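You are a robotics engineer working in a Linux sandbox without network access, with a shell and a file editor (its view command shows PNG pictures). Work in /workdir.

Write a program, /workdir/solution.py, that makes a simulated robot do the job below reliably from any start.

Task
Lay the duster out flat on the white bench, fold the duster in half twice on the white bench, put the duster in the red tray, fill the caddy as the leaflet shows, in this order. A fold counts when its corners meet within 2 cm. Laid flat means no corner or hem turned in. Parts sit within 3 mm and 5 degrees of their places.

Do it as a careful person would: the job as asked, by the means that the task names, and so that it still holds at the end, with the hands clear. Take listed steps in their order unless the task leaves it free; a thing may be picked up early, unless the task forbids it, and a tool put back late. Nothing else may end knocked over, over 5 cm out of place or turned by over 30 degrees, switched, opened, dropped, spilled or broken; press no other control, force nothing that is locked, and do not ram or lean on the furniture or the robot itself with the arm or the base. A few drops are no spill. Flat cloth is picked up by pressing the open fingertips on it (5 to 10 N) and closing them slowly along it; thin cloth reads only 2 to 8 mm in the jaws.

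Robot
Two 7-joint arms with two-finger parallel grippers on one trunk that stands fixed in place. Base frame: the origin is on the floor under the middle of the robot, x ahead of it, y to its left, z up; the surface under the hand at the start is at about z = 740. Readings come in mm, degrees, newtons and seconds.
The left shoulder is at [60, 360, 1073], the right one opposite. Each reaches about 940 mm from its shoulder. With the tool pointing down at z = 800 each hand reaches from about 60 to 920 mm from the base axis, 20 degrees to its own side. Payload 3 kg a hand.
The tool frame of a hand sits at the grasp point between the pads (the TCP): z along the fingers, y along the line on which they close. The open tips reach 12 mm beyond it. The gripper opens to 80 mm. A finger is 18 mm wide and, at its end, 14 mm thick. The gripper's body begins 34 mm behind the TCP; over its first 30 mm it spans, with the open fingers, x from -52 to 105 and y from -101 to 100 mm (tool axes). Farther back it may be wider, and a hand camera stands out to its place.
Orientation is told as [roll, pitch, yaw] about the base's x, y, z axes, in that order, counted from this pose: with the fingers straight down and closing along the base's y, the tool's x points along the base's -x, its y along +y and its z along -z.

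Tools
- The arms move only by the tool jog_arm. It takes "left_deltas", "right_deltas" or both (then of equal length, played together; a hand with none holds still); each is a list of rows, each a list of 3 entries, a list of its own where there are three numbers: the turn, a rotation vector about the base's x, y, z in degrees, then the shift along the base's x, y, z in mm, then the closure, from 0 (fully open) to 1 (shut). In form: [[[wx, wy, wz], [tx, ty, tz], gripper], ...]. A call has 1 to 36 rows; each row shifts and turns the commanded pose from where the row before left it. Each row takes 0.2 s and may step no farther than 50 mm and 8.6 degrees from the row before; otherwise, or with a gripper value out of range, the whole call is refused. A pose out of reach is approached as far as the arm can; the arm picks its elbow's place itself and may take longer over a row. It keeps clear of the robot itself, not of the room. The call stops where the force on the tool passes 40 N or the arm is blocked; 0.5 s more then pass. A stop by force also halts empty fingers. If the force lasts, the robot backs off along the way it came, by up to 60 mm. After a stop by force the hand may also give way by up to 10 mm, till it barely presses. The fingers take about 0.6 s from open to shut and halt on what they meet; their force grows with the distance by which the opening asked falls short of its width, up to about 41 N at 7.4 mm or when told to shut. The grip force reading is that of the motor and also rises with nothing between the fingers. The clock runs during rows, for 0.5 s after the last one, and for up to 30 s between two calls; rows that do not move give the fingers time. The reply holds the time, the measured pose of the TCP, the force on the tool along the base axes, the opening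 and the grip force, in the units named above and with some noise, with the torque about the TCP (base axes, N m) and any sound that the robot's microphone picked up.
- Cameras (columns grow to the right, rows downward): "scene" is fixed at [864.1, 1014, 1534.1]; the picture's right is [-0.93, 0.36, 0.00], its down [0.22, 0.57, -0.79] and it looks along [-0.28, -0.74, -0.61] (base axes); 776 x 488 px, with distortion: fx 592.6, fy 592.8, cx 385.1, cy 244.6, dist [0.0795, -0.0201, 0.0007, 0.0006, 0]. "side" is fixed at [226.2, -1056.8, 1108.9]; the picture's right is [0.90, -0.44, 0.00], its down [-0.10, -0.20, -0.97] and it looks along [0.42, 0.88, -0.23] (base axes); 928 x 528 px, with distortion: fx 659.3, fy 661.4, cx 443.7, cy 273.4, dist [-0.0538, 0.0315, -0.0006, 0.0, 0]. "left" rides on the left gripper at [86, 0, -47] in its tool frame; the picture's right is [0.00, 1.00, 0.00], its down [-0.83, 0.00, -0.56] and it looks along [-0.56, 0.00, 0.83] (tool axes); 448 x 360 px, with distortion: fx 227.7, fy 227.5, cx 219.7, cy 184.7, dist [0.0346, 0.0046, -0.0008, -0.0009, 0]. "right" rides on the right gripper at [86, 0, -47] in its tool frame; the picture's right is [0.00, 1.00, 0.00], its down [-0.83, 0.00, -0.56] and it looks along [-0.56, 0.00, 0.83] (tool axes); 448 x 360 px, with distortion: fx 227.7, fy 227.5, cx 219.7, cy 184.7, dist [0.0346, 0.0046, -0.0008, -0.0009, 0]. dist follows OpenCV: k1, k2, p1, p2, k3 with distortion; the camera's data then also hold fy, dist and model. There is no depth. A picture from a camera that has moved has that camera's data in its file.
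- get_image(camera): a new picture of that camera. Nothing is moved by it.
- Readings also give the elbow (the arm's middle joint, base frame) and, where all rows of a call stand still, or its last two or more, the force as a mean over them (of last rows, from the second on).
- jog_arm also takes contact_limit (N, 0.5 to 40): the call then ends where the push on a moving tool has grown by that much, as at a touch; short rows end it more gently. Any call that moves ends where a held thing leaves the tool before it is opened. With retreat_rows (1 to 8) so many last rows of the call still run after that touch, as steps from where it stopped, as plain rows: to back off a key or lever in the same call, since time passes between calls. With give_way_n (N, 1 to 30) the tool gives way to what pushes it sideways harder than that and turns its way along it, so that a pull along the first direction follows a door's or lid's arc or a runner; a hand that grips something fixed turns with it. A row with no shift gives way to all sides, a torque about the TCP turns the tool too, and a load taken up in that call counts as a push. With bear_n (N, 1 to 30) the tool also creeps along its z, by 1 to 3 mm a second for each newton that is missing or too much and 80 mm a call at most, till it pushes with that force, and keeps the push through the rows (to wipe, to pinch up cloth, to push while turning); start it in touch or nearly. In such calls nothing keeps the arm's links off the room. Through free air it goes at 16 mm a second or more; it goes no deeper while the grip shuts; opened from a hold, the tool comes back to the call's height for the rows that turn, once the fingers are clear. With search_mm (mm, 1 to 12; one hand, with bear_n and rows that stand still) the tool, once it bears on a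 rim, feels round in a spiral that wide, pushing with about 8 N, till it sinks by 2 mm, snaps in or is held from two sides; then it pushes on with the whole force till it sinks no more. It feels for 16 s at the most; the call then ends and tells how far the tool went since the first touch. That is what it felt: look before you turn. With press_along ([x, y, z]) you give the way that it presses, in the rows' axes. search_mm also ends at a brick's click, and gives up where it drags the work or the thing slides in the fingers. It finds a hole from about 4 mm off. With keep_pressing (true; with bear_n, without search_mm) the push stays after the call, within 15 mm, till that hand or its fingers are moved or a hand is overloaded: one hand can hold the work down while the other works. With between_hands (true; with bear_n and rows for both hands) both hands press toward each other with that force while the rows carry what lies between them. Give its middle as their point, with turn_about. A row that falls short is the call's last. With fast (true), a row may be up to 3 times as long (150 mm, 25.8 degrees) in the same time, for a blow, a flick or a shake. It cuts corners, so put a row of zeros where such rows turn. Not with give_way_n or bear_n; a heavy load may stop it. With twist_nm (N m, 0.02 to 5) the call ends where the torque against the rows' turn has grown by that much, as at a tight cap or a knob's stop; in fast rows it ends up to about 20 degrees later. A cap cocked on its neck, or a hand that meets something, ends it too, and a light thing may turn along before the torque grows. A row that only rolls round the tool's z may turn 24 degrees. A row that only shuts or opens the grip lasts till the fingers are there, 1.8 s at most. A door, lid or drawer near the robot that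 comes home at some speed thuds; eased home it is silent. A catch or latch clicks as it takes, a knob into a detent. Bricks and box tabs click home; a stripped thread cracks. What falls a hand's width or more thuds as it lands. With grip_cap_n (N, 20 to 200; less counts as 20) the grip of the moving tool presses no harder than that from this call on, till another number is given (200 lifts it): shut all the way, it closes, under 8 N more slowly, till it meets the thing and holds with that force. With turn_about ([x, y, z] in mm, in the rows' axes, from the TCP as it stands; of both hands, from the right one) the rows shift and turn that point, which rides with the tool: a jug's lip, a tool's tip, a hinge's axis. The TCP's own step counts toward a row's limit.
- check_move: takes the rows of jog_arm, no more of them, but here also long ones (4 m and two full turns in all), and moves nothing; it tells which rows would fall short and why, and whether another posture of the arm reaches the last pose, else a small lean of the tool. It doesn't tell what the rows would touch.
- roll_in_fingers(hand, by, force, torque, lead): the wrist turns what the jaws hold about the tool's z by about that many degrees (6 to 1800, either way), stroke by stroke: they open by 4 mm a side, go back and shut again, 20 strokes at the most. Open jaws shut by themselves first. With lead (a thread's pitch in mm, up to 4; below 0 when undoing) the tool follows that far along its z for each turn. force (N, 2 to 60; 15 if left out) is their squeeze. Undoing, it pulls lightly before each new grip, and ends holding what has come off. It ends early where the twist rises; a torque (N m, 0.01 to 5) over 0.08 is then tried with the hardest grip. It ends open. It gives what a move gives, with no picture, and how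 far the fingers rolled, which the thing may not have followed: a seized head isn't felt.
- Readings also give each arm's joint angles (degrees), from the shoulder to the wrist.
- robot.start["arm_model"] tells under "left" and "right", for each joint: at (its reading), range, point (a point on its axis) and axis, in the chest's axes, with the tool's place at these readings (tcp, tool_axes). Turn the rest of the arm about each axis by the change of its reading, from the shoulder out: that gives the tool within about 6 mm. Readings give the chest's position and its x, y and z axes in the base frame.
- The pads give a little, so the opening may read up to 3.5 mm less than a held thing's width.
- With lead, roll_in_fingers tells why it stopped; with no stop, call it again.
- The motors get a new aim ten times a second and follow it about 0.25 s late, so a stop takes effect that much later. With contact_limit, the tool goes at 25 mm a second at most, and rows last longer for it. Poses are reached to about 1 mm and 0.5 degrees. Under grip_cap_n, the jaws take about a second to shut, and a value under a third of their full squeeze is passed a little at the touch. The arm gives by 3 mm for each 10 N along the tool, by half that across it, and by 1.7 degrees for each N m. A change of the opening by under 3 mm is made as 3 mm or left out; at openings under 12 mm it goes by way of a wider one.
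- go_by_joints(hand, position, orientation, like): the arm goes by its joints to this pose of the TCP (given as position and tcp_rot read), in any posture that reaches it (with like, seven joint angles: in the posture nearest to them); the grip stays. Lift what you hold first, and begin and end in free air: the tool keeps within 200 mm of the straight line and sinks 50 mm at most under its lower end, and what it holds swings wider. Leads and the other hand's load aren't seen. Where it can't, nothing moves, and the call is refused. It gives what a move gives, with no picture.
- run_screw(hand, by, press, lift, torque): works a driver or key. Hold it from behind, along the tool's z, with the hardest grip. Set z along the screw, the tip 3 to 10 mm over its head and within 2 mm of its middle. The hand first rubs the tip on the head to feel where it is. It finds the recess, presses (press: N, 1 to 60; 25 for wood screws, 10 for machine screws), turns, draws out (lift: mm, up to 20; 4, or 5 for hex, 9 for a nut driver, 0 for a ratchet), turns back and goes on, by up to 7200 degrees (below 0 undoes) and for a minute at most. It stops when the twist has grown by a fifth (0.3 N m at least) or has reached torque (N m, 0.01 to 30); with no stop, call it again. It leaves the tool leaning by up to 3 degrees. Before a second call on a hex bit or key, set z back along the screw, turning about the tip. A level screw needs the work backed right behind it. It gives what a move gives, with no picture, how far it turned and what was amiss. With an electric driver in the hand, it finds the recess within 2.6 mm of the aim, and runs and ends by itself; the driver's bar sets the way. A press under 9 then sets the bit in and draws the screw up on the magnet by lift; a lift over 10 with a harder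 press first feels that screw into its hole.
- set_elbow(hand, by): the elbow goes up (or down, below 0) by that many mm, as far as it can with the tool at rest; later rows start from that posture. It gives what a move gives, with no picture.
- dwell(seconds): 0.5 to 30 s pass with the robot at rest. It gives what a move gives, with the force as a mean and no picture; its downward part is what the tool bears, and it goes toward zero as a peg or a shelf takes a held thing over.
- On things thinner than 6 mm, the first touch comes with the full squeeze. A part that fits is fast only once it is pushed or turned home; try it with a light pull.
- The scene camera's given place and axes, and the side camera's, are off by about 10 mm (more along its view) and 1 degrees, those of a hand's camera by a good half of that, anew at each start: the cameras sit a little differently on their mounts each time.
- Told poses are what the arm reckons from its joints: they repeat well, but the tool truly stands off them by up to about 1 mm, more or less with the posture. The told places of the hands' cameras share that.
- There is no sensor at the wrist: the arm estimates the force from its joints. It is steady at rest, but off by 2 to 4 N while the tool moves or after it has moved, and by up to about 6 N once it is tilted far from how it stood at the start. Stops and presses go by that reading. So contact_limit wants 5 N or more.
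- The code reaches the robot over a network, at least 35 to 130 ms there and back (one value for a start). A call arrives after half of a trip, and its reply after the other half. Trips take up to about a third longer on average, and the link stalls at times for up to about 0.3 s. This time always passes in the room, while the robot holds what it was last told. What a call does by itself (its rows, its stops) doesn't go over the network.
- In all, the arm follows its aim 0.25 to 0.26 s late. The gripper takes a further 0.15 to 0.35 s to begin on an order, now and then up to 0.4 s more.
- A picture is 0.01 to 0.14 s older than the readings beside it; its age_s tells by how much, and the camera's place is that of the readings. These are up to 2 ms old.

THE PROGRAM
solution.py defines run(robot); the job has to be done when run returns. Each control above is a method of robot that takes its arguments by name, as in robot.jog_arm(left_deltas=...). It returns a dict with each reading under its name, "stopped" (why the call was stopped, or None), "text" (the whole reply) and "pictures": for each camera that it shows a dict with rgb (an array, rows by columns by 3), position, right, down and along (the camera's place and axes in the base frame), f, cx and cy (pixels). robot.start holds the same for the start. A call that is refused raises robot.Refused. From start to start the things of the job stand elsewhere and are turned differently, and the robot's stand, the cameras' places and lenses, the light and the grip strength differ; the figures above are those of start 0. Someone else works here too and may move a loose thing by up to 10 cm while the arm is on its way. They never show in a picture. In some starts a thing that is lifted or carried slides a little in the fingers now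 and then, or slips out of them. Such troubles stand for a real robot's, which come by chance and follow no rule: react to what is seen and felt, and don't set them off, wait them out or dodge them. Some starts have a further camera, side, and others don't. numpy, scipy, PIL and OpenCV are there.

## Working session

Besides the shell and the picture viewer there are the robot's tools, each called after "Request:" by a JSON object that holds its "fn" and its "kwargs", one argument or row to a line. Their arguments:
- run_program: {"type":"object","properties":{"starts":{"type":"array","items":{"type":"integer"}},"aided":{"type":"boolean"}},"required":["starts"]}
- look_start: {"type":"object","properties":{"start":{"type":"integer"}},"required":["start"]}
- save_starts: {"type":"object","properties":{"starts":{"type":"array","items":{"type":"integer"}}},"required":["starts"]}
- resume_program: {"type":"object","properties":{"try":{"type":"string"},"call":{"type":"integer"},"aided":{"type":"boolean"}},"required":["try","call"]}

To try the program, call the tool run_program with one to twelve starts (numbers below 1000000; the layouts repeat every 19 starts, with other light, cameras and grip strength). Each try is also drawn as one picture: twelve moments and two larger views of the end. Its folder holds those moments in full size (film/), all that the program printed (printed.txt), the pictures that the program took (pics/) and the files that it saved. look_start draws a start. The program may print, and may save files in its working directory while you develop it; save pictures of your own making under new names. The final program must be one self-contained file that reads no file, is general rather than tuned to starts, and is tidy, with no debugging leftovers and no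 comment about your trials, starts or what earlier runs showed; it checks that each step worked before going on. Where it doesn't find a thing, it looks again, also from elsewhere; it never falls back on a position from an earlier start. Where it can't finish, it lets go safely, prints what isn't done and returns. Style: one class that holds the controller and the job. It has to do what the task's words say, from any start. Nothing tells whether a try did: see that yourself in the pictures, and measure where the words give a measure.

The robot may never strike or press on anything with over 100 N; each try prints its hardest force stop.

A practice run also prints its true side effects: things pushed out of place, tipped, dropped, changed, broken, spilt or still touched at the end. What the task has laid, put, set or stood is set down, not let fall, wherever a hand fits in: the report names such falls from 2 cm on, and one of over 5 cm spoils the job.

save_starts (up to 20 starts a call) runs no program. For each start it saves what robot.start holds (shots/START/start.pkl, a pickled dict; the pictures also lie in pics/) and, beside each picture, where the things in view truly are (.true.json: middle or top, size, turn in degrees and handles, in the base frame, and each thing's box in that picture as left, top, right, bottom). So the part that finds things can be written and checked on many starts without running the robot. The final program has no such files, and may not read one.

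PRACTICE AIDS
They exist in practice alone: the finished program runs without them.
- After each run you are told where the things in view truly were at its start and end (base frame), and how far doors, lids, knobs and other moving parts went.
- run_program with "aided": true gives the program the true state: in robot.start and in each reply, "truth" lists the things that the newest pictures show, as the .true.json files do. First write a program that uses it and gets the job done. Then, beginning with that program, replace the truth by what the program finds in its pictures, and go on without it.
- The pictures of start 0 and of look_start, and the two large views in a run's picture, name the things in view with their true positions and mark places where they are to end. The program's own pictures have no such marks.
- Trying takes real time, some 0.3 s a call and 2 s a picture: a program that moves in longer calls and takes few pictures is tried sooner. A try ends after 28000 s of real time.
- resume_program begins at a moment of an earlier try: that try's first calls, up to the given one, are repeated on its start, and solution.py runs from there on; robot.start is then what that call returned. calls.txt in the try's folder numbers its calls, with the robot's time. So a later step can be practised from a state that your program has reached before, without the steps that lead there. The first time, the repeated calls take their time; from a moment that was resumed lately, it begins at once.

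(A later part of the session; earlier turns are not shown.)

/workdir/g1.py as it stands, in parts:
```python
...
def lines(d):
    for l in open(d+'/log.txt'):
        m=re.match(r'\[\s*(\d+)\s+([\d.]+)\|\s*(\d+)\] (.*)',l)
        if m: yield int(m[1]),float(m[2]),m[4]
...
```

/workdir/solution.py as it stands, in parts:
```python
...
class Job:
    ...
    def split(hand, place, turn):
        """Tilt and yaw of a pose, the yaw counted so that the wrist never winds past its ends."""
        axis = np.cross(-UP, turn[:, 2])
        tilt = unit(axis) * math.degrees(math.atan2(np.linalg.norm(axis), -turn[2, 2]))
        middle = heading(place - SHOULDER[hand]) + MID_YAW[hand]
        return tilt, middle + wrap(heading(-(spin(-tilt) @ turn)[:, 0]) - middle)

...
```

View /workdir/v/a.png

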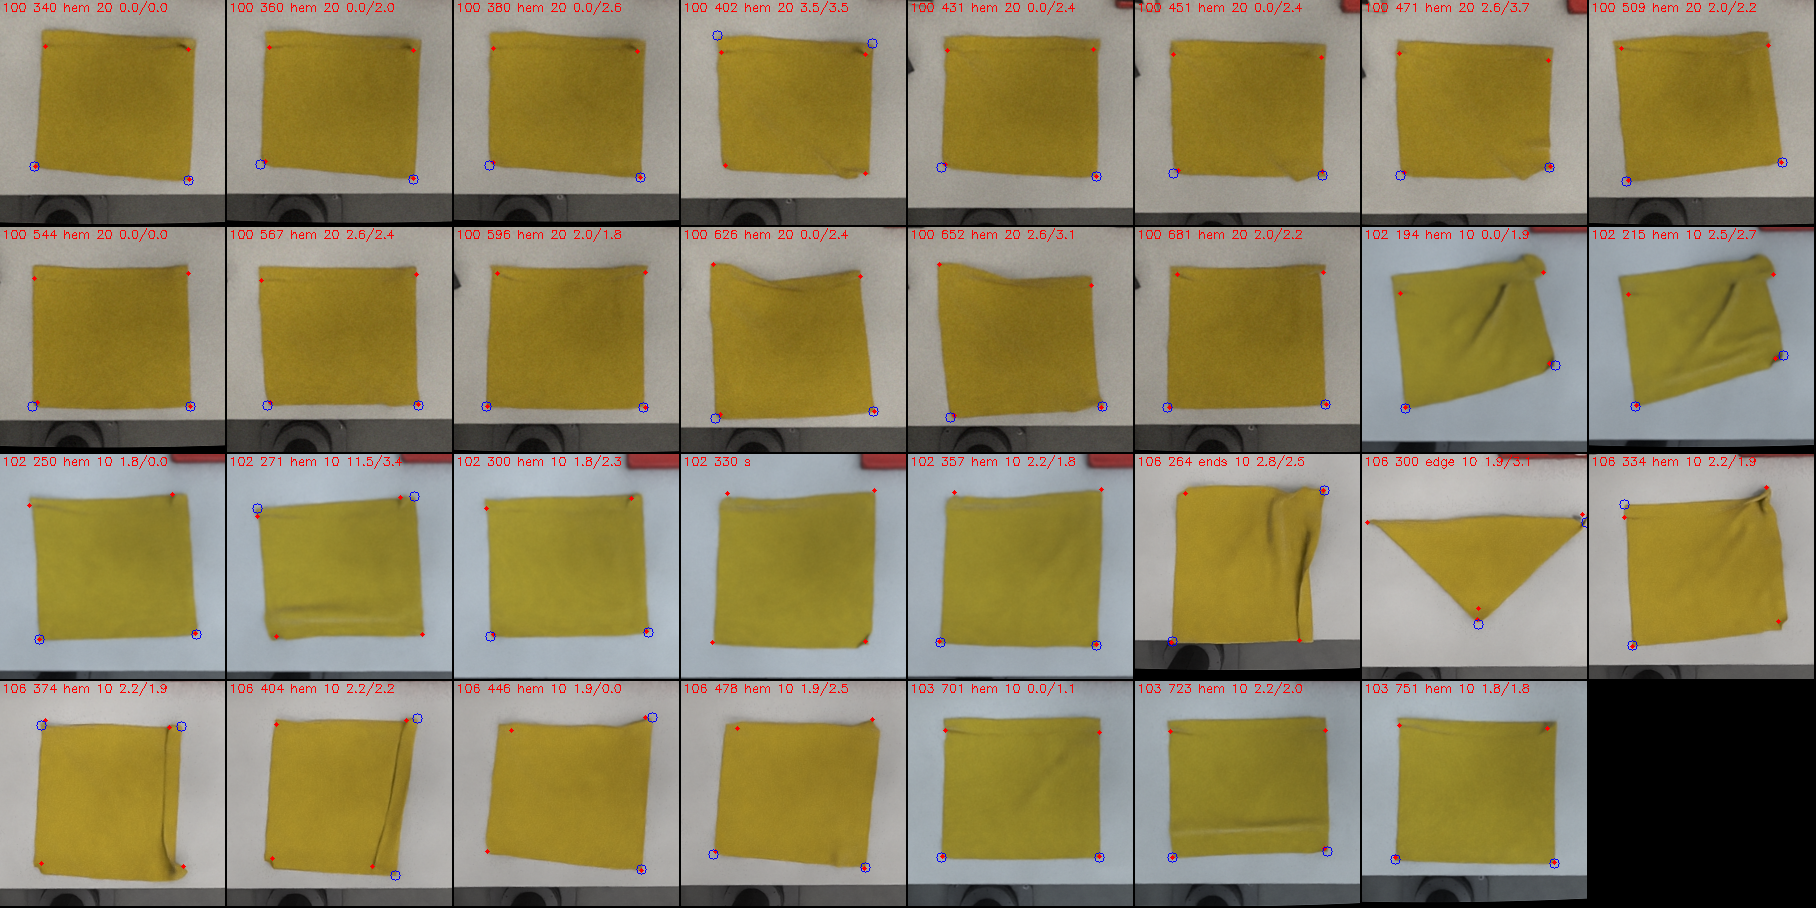

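```bash
cd /workdir; cat > g9.py <<'E'
import sys,glob,ast,re,numpy as np
from g1 import lines
from collections import defaultdict
S=defaultdict(list)
for run in ('023','025','048'):
  for d in sorted(glob.glob('runs/%s_*'%run)):
    L=list(lines(d)); st=d.split('start')[1]
    for i,(n,t,s) in enumerate(L):
        if s.startswith('TRUE'): c0=np.array(ast.literal_eval(s[5:s.index(' top')]),float); op=float(s.split()[-1])
        if s.startswith('DO hem') and op>0.6:
            e=ast.literal_eval(s[s.index('['):s.rindex(']')+1]); lean=s.split()[-1] if 'lean' in s else '?'
            k=[np.argmin(np.linalg.norm(c0[:,:2]-x[0],axis=1)) for x in e]
            if max(np.linalg.norm(c0[a,:2]-x[0]) for a,x in zip(k,e))>14 or e[0][1]!=13: continue
            mid=c0[k].mean(0); inward=c0.mean(0)-mid; inward[2]=0; inward/=np.linalg.norm(inward)
            along=np.r_[np.subtract(e[0][0],e[1][0]),0]; flip=np.cross(inward,along)[2]>0
            w=[x for _,_,x in L[i:] if x.startswith('pinched')]; T=[x for _,_,x in L[i:] if x.startswith('TRUE')]
            if not w or not T: continue
            w=list(ast.literal_eval(w[0][8:w[0].index('}')+1]).values()); c1=np.array(ast.literal_eval(T[0][5:T[0].index(' top')]),float)
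            eff=[round(x[2]+(np.r_[x[0],0]-c0[a])@inward) for a,x in zip(k,e)]
            rest=[a for a in range(4) if a not in k]
            res='miss' if min(w)<0.8 else [round(min(np.linalg.norm(c1[a,:2]-c1[b,:2]) for b in rest)) for a in k]
            S[run,lean,bool(flip)].append('%s eff%s z%s w%s %s'%(st,eff,[int(c0[a,2]-741) for a in k],w,res))
for k in sorted(S):
    print(k,len(S[k]))
    if k[2]:
        for x in S[k]: print('    ',x.replace(', ',','))
E
python3 g9.py; diff <(grep -A8 "def lay_route" runs/023_start57/solution.py) <(grep -A8 "def lay_route" src/f_cloth.py); grep -A22 "def pinch" runs/023_start57/solution.py | cut -c1-170; grep -A6 "def let_go" runs/023_start57/solution.py;  grep -B3 -A3 "self.laid" runs/023_start57/solution.py
```

```text
('023', '10', False) 9
('023', '10', True) 21
     57 eff[5,1] z[0,16] w[2.1,1.8] [331,334]
     57 eff[7,9] z[6,0] w[2.3,2.3] [284,278]
     57 eff[3,5] z[20,0] w[2.1,1.8] [333,321]
     58 eff[4,3] z[4,26] w[1.9,1.9] [317,329]
     59 eff[11,14] z[0,3] w[2.4,2.2] [284,286]
     59 eff[5,7] z[0,0] w[1.9,2.2] [327,320]
     59 eff[8,12] z[3,0] w[2.4,2.2] [289,281]
     59 eff[5,5] z[0,0] w[1.9,1.8] [331,329]
     61 eff[9,10] z[9,0] w[2.6,2.4] [271,287]
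     61 eff[11,12] z[0,0] w[2.4,2.4] [284,285]
     61 eff[5,5] z[2,0] w[1.9,1.9] [335,309]
     61 eff[3,-1] z[0,0] w[1.9,1.7] [331,332]
     63 eff[5,5] z[1,2] w[1.8,2.1] [335,322]
     63 eff[0,6] z[13,1] w[1.8,1.8] [304,334]
     65 eff[4,4] z[10,7] w[0.0,1.8] miss
     65 eff[8,7] z[11,11] w[2.4,1.8] [330,336]
     66 eff[11,8] z[0,0] w[2.4,2.6] [314,301]
     66 eff[9,8] z[0,10] w[2.8,12.0] [298,254]
     66 eff[10,10] z[0,0] w[2.8,3.6] [291,260]
     66 eff[10,10] z[0,0] w[2.8,2.6] [255,284]
     68 eff[4,-2] z[2,0] w[2.2,0.0] miss
('023', '20', False) 3
('023', '20', True) 8
     60 eff[10,14] z[0,0] w[2.9,2.5] [320,309]
     60 eff[6,4] z[7,0] w[2.5,2.0] [312,316]
     60 eff[1,5] z[11,0] w[2.0,1.6] [329,328]
     62 eff[4,4] z[0,0] w[0.0,1.8] miss
     62 eff[9,7] z[0,0] w[2.3,2.1] [284,278]
     67 eff[7,7] z[0,0] w[2.2,1.9] [328,327]
     67 eff[7,4] z[0,0] w[1.9,2.2] [323,322]
     67 eff[7,12] z[27,5] w[1.9,2.2] [294,275]
('025', '10', False) 5
('025', '10', True) 26
     69 eff[4,4] z[12,2] w[1.9,1.9] [333,334]
     69 eff[9,7] z[0,8] w[2.6,2.6] [275,282]
     69 eff[4,4] z[0,6] w[1.9,1.9] [314,322]
     69 eff[9,7] z[0,10] w[2.6,2.6] [327,330]
     70 eff[4,5] z[0,0] w[2.3,2.1] [330,317]
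     71 eff[6,3] z[0,4] w[1.8,2.3] [323,327]
     71 eff[5,5] z[0,0] w[2.3,1.8] [331,315]
     72 eff[3,4] z[4,0] w[2.0,2.0] [316,330]
     73 eff[5,4] z[1,0] w[2.1,1.8] [277,278]
     73 eff[6,4] z[3,0] w[1.8,2.4] [307,279]
     73 eff[7,5] z[3,3] w[2.4,1.8] [272,281]
     73 eff[7,6] z[0,0] w[1.8,2.7] [279,271]
     73 eff[6,5] z[4,1] w[2.4,2.1] [275,278]
     73 eff[4,4] z[0,2] w[1.8,2.1] [266,280]
     73 eff[6,5] z[4,2] w[2.1,2.1] [317,329]
     73 eff[-2,0] z[12,6] w[1.8,1.8] [321,308]
     74 eff[5,2] z[0,7] w[2.6,1.9] [311,330]
     76 eff[5,4] z[11,0] w[2.6,2.1] [329,326]
     77 eff[8,3] z[0,0] w[2.4,1.8] [327,325]
     78 eff[5,5] z[0,28] w[2.0,2.4] [286,304]
     78 eff[5,4] z[0,28] w[2.0,2.4] [322,275]
     78 eff[6,5] z[4,0] w[2.0,2.0] [335,329]
     78 eff[7,6] z[0,0] w[2.7,2.0] [311,332]
     78 eff[3,5] z[9,0] w[2.0,2.0] [327,332]
     80 eff[6,3] z[3,11] w[1.8,1.8] [330,319]
     80 eff[4,3] z[0,0] w[2.1,1.8] [323,321]
('025', '20', False) 2
('025', '20', True) 6
     75 eff[4,2] z[0,0] w[1.8,2.4] [332,323]
     75 eff[7,8] z[0,0] w[2.7,2.4] [311,323]
     79 eff[3,6] z[0,0] w[2.3,2.0] [320,336]
     79 eff[3,2] z[0,4] w[2.0,2.3] [279,277]
     79 eff[3,4] z[4,0] w[2.0,2.0] [331,321]
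     79 eff[4,5] z[0,4] w[2.0,0.0] miss
('048', '10', False) 8
('048', '10', True) 31
     102 eff[2,-1] z[0,23] w[0.0,1.9] miss
     102 eff[3,2] z[7,0] w[1.8,0.0] miss
     102 eff[1,2] z[15,0] w[1.8,2.3] [320,322]
     102 eff[3,0] z[0,8] w[2.2,1.8] [331,320]
     102 eff[0,4] z[9,0] w[1.8,6.7] [320,326]
     102 eff[2,-2] z[1,17] w[0.0,0.0] miss
     102 eff[1,1] z[0,0] w[1.9,0.0] miss
     102 eff[2,0] z[13,10] w[2.1,2.5] [335,322]
     103 eff[3,3] z[0,6] w[2.5,0.0] miss
     103 eff[8,2] z[7,11] w[2.5,1.4] [326,336]
     103 eff[2,4] z[5,0] w[1.1,1.8] [331,336]
     103 eff[2,3] z[0,3] w[0.0,1.1] miss
     103 eff[6,1] z[0,13] w[2.2,2.0] [282,285]
     103 eff[1,2] z[8,2] w[1.8,1.8] [335,327]
     103 eff[3,2] z[0,14] w[2.0,2.7] [312,329]
     105 eff[1,5] z[1,0] w[2.2,2.4] [329,331]
     106 eff[4,-9] z[3,10] w[1.9,0.0] miss
     106 eff[-4,3] z[19,0] w[1.6,2.2] [324,305]
     106 eff[4,-5] z[0,16] w[1.9,1.9] [334,328]
     106 eff[5,2] z[0,3] w[1.9,2.2] [323,325]
     112 eff[8,5] z[0,0] w[2.4,1.8] [283,282]
     112 eff[6,8] z[0,3] w[1.8,2.1] [329,331]
     112 eff[7,7] z[0,0] w[2.1,1.8] [244,280]
     112 eff[6,5] z[0,0] w[2.1,2.4] [287,257]
     112 eff[8,0] z[0,12] w[2.4,1.8] [326,313]
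     112 eff[1,9] z[14,0] w[1.8,1.8] [326,287]
     97 eff[5,4] z[0,0] w[1.6,2.0] [330,317]
     97 eff[3,3] z[0,2] w[1.8,1.8] [321,329]
     97 eff[3,-3] z[12,10] w[1.8,2.4] [324,327]
     98 eff[2,4] z[15,11] w[1.8,2.2] [338,328]
     98 eff[-5,1] z[19,4] w[1.8,2.5] [337,321]
('048', '20', False) 1
('048', '20', True) 17
     100 eff[3,1] z[2,0] w[0.0,0.0] miss
     100 eff[0,4] z[10,1] w[0.0,2.0] miss
     100 eff[3,9] z[9,0] w[0.0,2.6] miss
     100 eff[-3,2] z[10,0] w[0.0,2.4] miss
     100 eff[0,-1] z[10,0] w[0.0,2.4] miss
     100 eff[2,8] z[9,0] w[2.6,3.7] [281,251]
     100 eff[2,3] z[4,0] w[2.0,2.2] [264,284]
     100 eff[-4,4] z[11,0] w[0.0,0.0] miss
     100 eff[1,5] z[10,0] w[2.6,2.4] [283,286]
     100 eff[3,3] z[0,0] w[2.0,1.8] [319,289]
     100 eff[-3,3] z[11,0] w[0.0,2.4] miss
     100 eff[3,10] z[10,4] w[2.6,3.1] [282,280]
     100 eff[2,3] z[0,0] w[2.0,2.2] [324,311]
     100 eff[0,5] z[10,0] w[0.0,2.6] miss
     100 eff[2,2] z[0,0] w[1.8,1.8] [331,332]
     100 eff[1,4] z[10,10] w[2.0,2.0] [325,332]
     100 eff[4,0] z[4,8] w[2.4,0.0] miss
3a4,5
>         begin = max(end - 430, 265)
>         marks = [(begin, 1110), (begin + 25, 1010), (end - 105, 835), (end - 12, 784), (end + 3, 777), (end, TOUCH + 7)]
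6,9c8,9
<             if self.workable('left', np.array([end + 8, y + span / 2, TOUCH]), facing(ACROSS, lean)):
<                 break
<         else:
<             y, lean = self.zone[1] + SIDE / 2 - 13 - max(span, 260) / 2, 20
---
>             way = [(np.array([x, y + span / 2, z]), facing(ACROSS, lean)) for x, z in marks]
>             if self.workable('left', way[-1][0] + 8 * AHEAD, way[-1][1]) and self.unhindered({'left': way}):
    def pinch(self, spots, singly=()):
        """Presses the open fingertips on the cloth and gathers it; each tool goes along its drift while it shuts.

        The hands in `singly` have to take one layer only. After a failure the next bite is made to differ."""
        self.move({h: self.risen(h, 930) for h in spots})
        self.fumbles += 1
        if not self.move(self.descent(spots), rest=2):
            return False
        wanted = {h: np.clip(self.load(h), -5, 5) + self.push for h in spots}
        self.move({h: [(at(place, TOUCH + z),) for z in (7, 3, 0, -1.5)] for h, (place, _, _) in spots.items()}, 9, rest=2)
        for _ in range(4):
            self.note('press', {h: (float(self.place(h)[2]), float(round(self.load(h) - wanted[h], 1))) for h in spots})
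            if all(abs(self.load(h) - wanted[h]) < 2.5 for h in spots):
                break
            self.shift({h: UP * np.clip(0.38 * (self.load(h) - wanted[h]), -3, 2.5) for h in spots}, rest=2)
        self.jog({h: [[[0, 0, 0], (drift / 6 * (k < 7)).tolist(), min(1.0, 0.375 + k / 9.6)] for k in range(1, 10)]
                  for h, (_, _, drift) in spots.items()})
        if max(self.width(h) for h in spots) > 5:
            self.jaws(dict.fromkeys(spots, 0))
        self.move({h: (self.place(h) + 20 * UP, None, 1.0) for h in spots}, rest=1)
        self.note('pinched', {h: self.width(h) for h in spots}, singly)
        thick = any(self.width(h) > ONE_LAYER for h in singly)
        if all(self.holds(h) for h in spots) and not thick:
    def let_go(self, drifts, opening=44.0):
        self.jog({h: [[[0, 0, 0], (drift / 4 * (k < 5)).tolist(), 1 - opening / 80 * min(1, k / 4)] for k in range(1, 7)]
                  for h, drift in drifts.items()})
        self.shift({h: 70 * UP for h in drifts})

    @staticmethod
    def line(left, right):
            self.note('DO', kind, round(worth), [(e[0][:2].round().tolist(),) + e[1:3] for e in ends], 'lean', lean)
            if self.pinch(spots, [h for h, end in zip(HANDS, ends) if end[3]]):
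                if self.carry(lift, lean, 45) and self.carry(*self.lay_route(self.take_up_slack(kind, ends), reach), 32):
                    self.laid(kind, ends)
                    self.let_go({h: 12 * AHEAD for h in HANDS})
                else:
                    self.set_down()
```

```bash
cd /workdir; cat > g10.py <<'E'
import sys,glob,ast,re,numpy as np
from g1 import lines
R=[]
for run in ('025','048'):
  for d in sorted(glob.glob('runs/%s_*'%run)):
    L=list(lines(d)); st=d.split('start')[1]
    for i,(n,t,s) in enumerate(L):
        if s.startswith('TRUE'): c0=np.array(ast.literal_eval(s[5:s.index(' top')]),float); op=float(s.split()[-1])
        if s.startswith('sheet'): box=np.array(ast.literal_eval(s[6:s.index(']]')+2]),float)
        if s.startswith('smooth') and op>0.8:
            p=[float(q) for q in re.findall(r'-?[\d.]+',s)]; k=np.argmin(np.linalg.norm(c0[:,:2]-p[:2],axis=1))
            T=[x for _,_,x in L[i:] if x.startswith('TRUE')]; B=[x for _,_,x in L[i:] if x.startswith('sheet')]
            if not T or not B: continue
            c1=np.array(ast.literal_eval(T[0][5:T[0].index(' top')]),float); b1=np.array(ast.literal_eval(B[0][6:B[0].index(']]')+2]),float)
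            R.append((round(np.linalg.norm(c0[k,:2]-p[:2])),int(c0[k,2]-741),p[3],round(np.linalg.norm(b1-c1[k,:2],axis=1).min()),int(c1[k,2]-741)))
print(' '.join('%d,z%d,d%.0f>%d,z%d |'%r for r in sorted(R)))
E
python3 g10.py; sed -n 80,135p runs/048_start95/calls.txt | cut -c1-130
```

```text
1,z0,d7>1,z0 | 2,z0,d6>1,z0 | 2,z0,d6>1,z0 | 2,z0,d11>3,z0 | 2,z2,d6>5,z2 | 2,z2,d7>3,z0 | 3,z0,d6>2,z0 | 3,z0,d8>4,z0 | 4,z0,d6>4,z0 | 4,z0,d6>1,z0 | 4,z0,d6>4,z1 | 4,z0,d6>6,z0 | 4,z0,d7>4,z0 | 4,z0,d7>3,z0 | 4,z0,d8>4,z0 | 4,z0,d8>3,z0 | 4,z0,d8>2,z0 | 4,z4,d6>4,z3 | 4,z6,d8>4,z0 | 5,z0,d7>5,z0 | 5,z0,d8>3,z0 | 5,z0,d8>4,z0 | 5,z0,d8>1,z0 | 5,z4,d7>4,z5 | 5,z7,d6>4,z2 | 6,z0,d7>2,z0 | 6,z0,d7>5,z2 | 6,z0,d8>3,z0 | 6,z0,d10>3,z0 | 6,z0,d10>5,z0 | 6,z0,d10>6,z0 | 6,z7,d6>5,z7 | 6,z12,d7>9,z3 | 7,z0,d7>3,z0 | 7,z0,d8>1,z0 | 7,z0,d8>7,z1 | 7,z1,d7>7,z2 | 7,z5,d7>3,z4 | 7,z6,d7>3,z4 | 7,z14,d7>5,z6 | 8,z0,d6>6,z0 | 8,z0,d9>6,z0 | 8,z1,d16>9,z0 | 8,z6,d6>4,z5 | 8,z8,d7>6,z8 | 8,z9,d7>4,z9 | 8,z9,d7>7,z5 | 8,z10,d7>4,z4 | 9,z0,d6>6,z0 | 9,z0,d8>3,z0 | 9,z0,d9>0,z0 | 9,z0,d10>5,z0 | 9,z0,d17>10,z0 | 9,z0,d18>2,z2 | 9,z1,d8>5,z0 | 9,z1,d10>3,z0 | 9,z2,d11>3,z0 | 9,z2,d16>9,z0 | 9,z7,d9>10,z4 | 9,z12,d8>11,z12 | 10,z7,d8>2,z4 | 10,z7,d8>5,z7 | 10,z13,d6>4,z10 | 10,z15,d10>1,z11 | 10,z16,d7>5,z0 | 10,z17,d7>1,z6 | 11,z0,d8>6,z0 | 11,z0,d10>14,z0 | 11,z0,d10>1,z0 | 11,z0,d10>2,z0 | 11,z5,d8>7,z1 | 11,z10,d8>5,z10 | 11,z10,d9>6,z10 | 11,z11,d8>2,z11 | 11,z12,d7>6,z7 | 11,z13,d8>4,z8 | 11,z16,d6>2,z12 | 12,z0,d6>19,z0 | 12,z0,d8>4,z0 | 12,z0,d10>5,z0 | 12,z9,d8>7,z8 | 12,z13,d8>5,z8 | 12,z14,d6>3,z4 | 12,z15,d11>11,z14 | 12,z16,d7>3,z14 | 13,z7,d9>5,z6 | 13,z9,d11>7,z5 | 13,z10,d9>6,z8 | 13,z14,d8>4,z11 | 13,z14,d8>3,z10 | 14,z0,d9>3,z0 | 14,z0,d9>11,z0 | 14,z0,d9>5,z0 | 14,z0,d10>4,z0 | 14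,z9,d9>6,z8 | 14,z9,d12>4,z9 | 14,z11,d8>6,z9 | 14,z11,d14>12,z0 | 14,z15,d8>3,z9 | 14,z15,d11>4,z10 | 15,z2,d12>5,z1 | 15,z10,d9>7,z9 | 15,z10,d11>6,z8 | 15,z10,d13>6,z8 | 15,z11,d8>5,z9 | 15,z11,d9>3,z10 | 15,z12,d10>7,z14 | 15,z13,d8>6,z9 | 15,z13,d9>7,z11 | 15,z14,d8>4,z12 | 15,z16,d6>4,z15 | 16,z11,d10>5,z11 | 16,z15,d9>5,z12 | 16,z15,d9>12,z16 | 16,z15,d10>5,z16 | 16,z19,d15>6,z11 | 17,z0,d7>20,z0 | 17,z0,d10>5,z0 | 17,z15,d12>5,z8 | 17,z18,d10>5,z17 | 18,z0,d11>200,z0 | 18,z11,d9>9,z9 | 18,z13,d8>7,z12 | 19,z0,d10>11,z4 | 19,z0,d11>21,z0 | 19,z11,d13>4,z10 | 19,z21,d10>12,z15 | 20,z0,d10>21,z0 | 20,z4,d8>12,z0 | 20,z10,d14>9,z12 | 20,z16,d10>7,z17 | 20,z17,d12>4,z0 | 21,z0,d12>19,z0 | 21,z0,d13>20,z0 | 21,z10,d9>7,z8 | 21,z17,d11>13,z17 | 21,z18,d10>13,z18 | 22,z21,d11>22,z21 | 22,z25,d10>11,z20 | 23,z0,d15>21,z0 | 23,z13,d15>11,z16 | 24,z15,d12>11,z19 | 25,z17,d14>9,z20 | 26,z11,d14>17,z17 | 27,z0,d14>26,z0 | 28,z12,d15>22,z21 | 29,z27,d21>11,z21 | 30,z18,d14>28,z28 | 31,z2,d14>27,z0 | 32,z0,d18>34,z0 | 41,z22,d19>26,z32 | 46,z17,d21>13,z24 | 52,z0,d25>59,z0 | 59,z0,d27>60,z0 | 59,z2,d28>30,z18 | 61,z1,d22>41,z22 |
80 168.0 s jog_arm
81 168.1 s get_image
82 168.2 s check_move
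83 168.9 s jog_arm
84 175.7 s jog_arm
85 177.7 s jog_arm
86 178.8 s jog_arm
87 181.2 s jog_arm
88 182.1 s jog_arm
89 186.1 s jog_arm
90 192.1 s jog_arm
91 193.8 s jog_arm
92 194.9 s jog_arm
93 195.9 s jog_arm
94 197.5 s jog_arm
95 202.2 s go_by_joints
96 205.6 s jog_arm
97 205.7 s get_image
98 205.8 s check_move
99 206.5 s jog_arm
100 209.9 s jog_arm
101 211.9 s jog_arm
102 214.6 s jog_arm
103 215.6 s jog_arm
104 215.7 s check_move
105 216.8 s jog_arm
106 221.2 s jog_arm
107 223.1 s jog_arm
108 226.7 s jog_arm
109 227.7 s jog_arm
110 228.6 s jog_arm
111 233.0 s jog_arm
112 233.0 s get_image
113 233.1 s check_move
114 233.9 s jog_arm
115 238.5 s jog_arm
116 240.4 s jog_arm
117 241.8 s jog_arm
118 243.5 s jog_arm
119 245.2 s jog_arm
120 249.3 s jog_arm
121 249.4 s get_image
122 249.5 s check_move
123 250.3 s jog_arm
124 254.8 s jog_arm
125 256.8 s jog_arm
126 258.0 s jog_arm
127 260.3 s jog_arm
128 261.3 s jog_arm
129 261.4 s get_image
130 261.4 s get_image
131 265.2 s jog_arm
132 265.2 s get_image
133 265.3 s get_image
134 267.1 s jog_arm
135 268.4 s jog_arm
```

```bash
cd /workdir; python3 g8.py 048 8 113:85:255 113:415:1070 97:1060:1400 110:395:730
```

```text
(no output)
```

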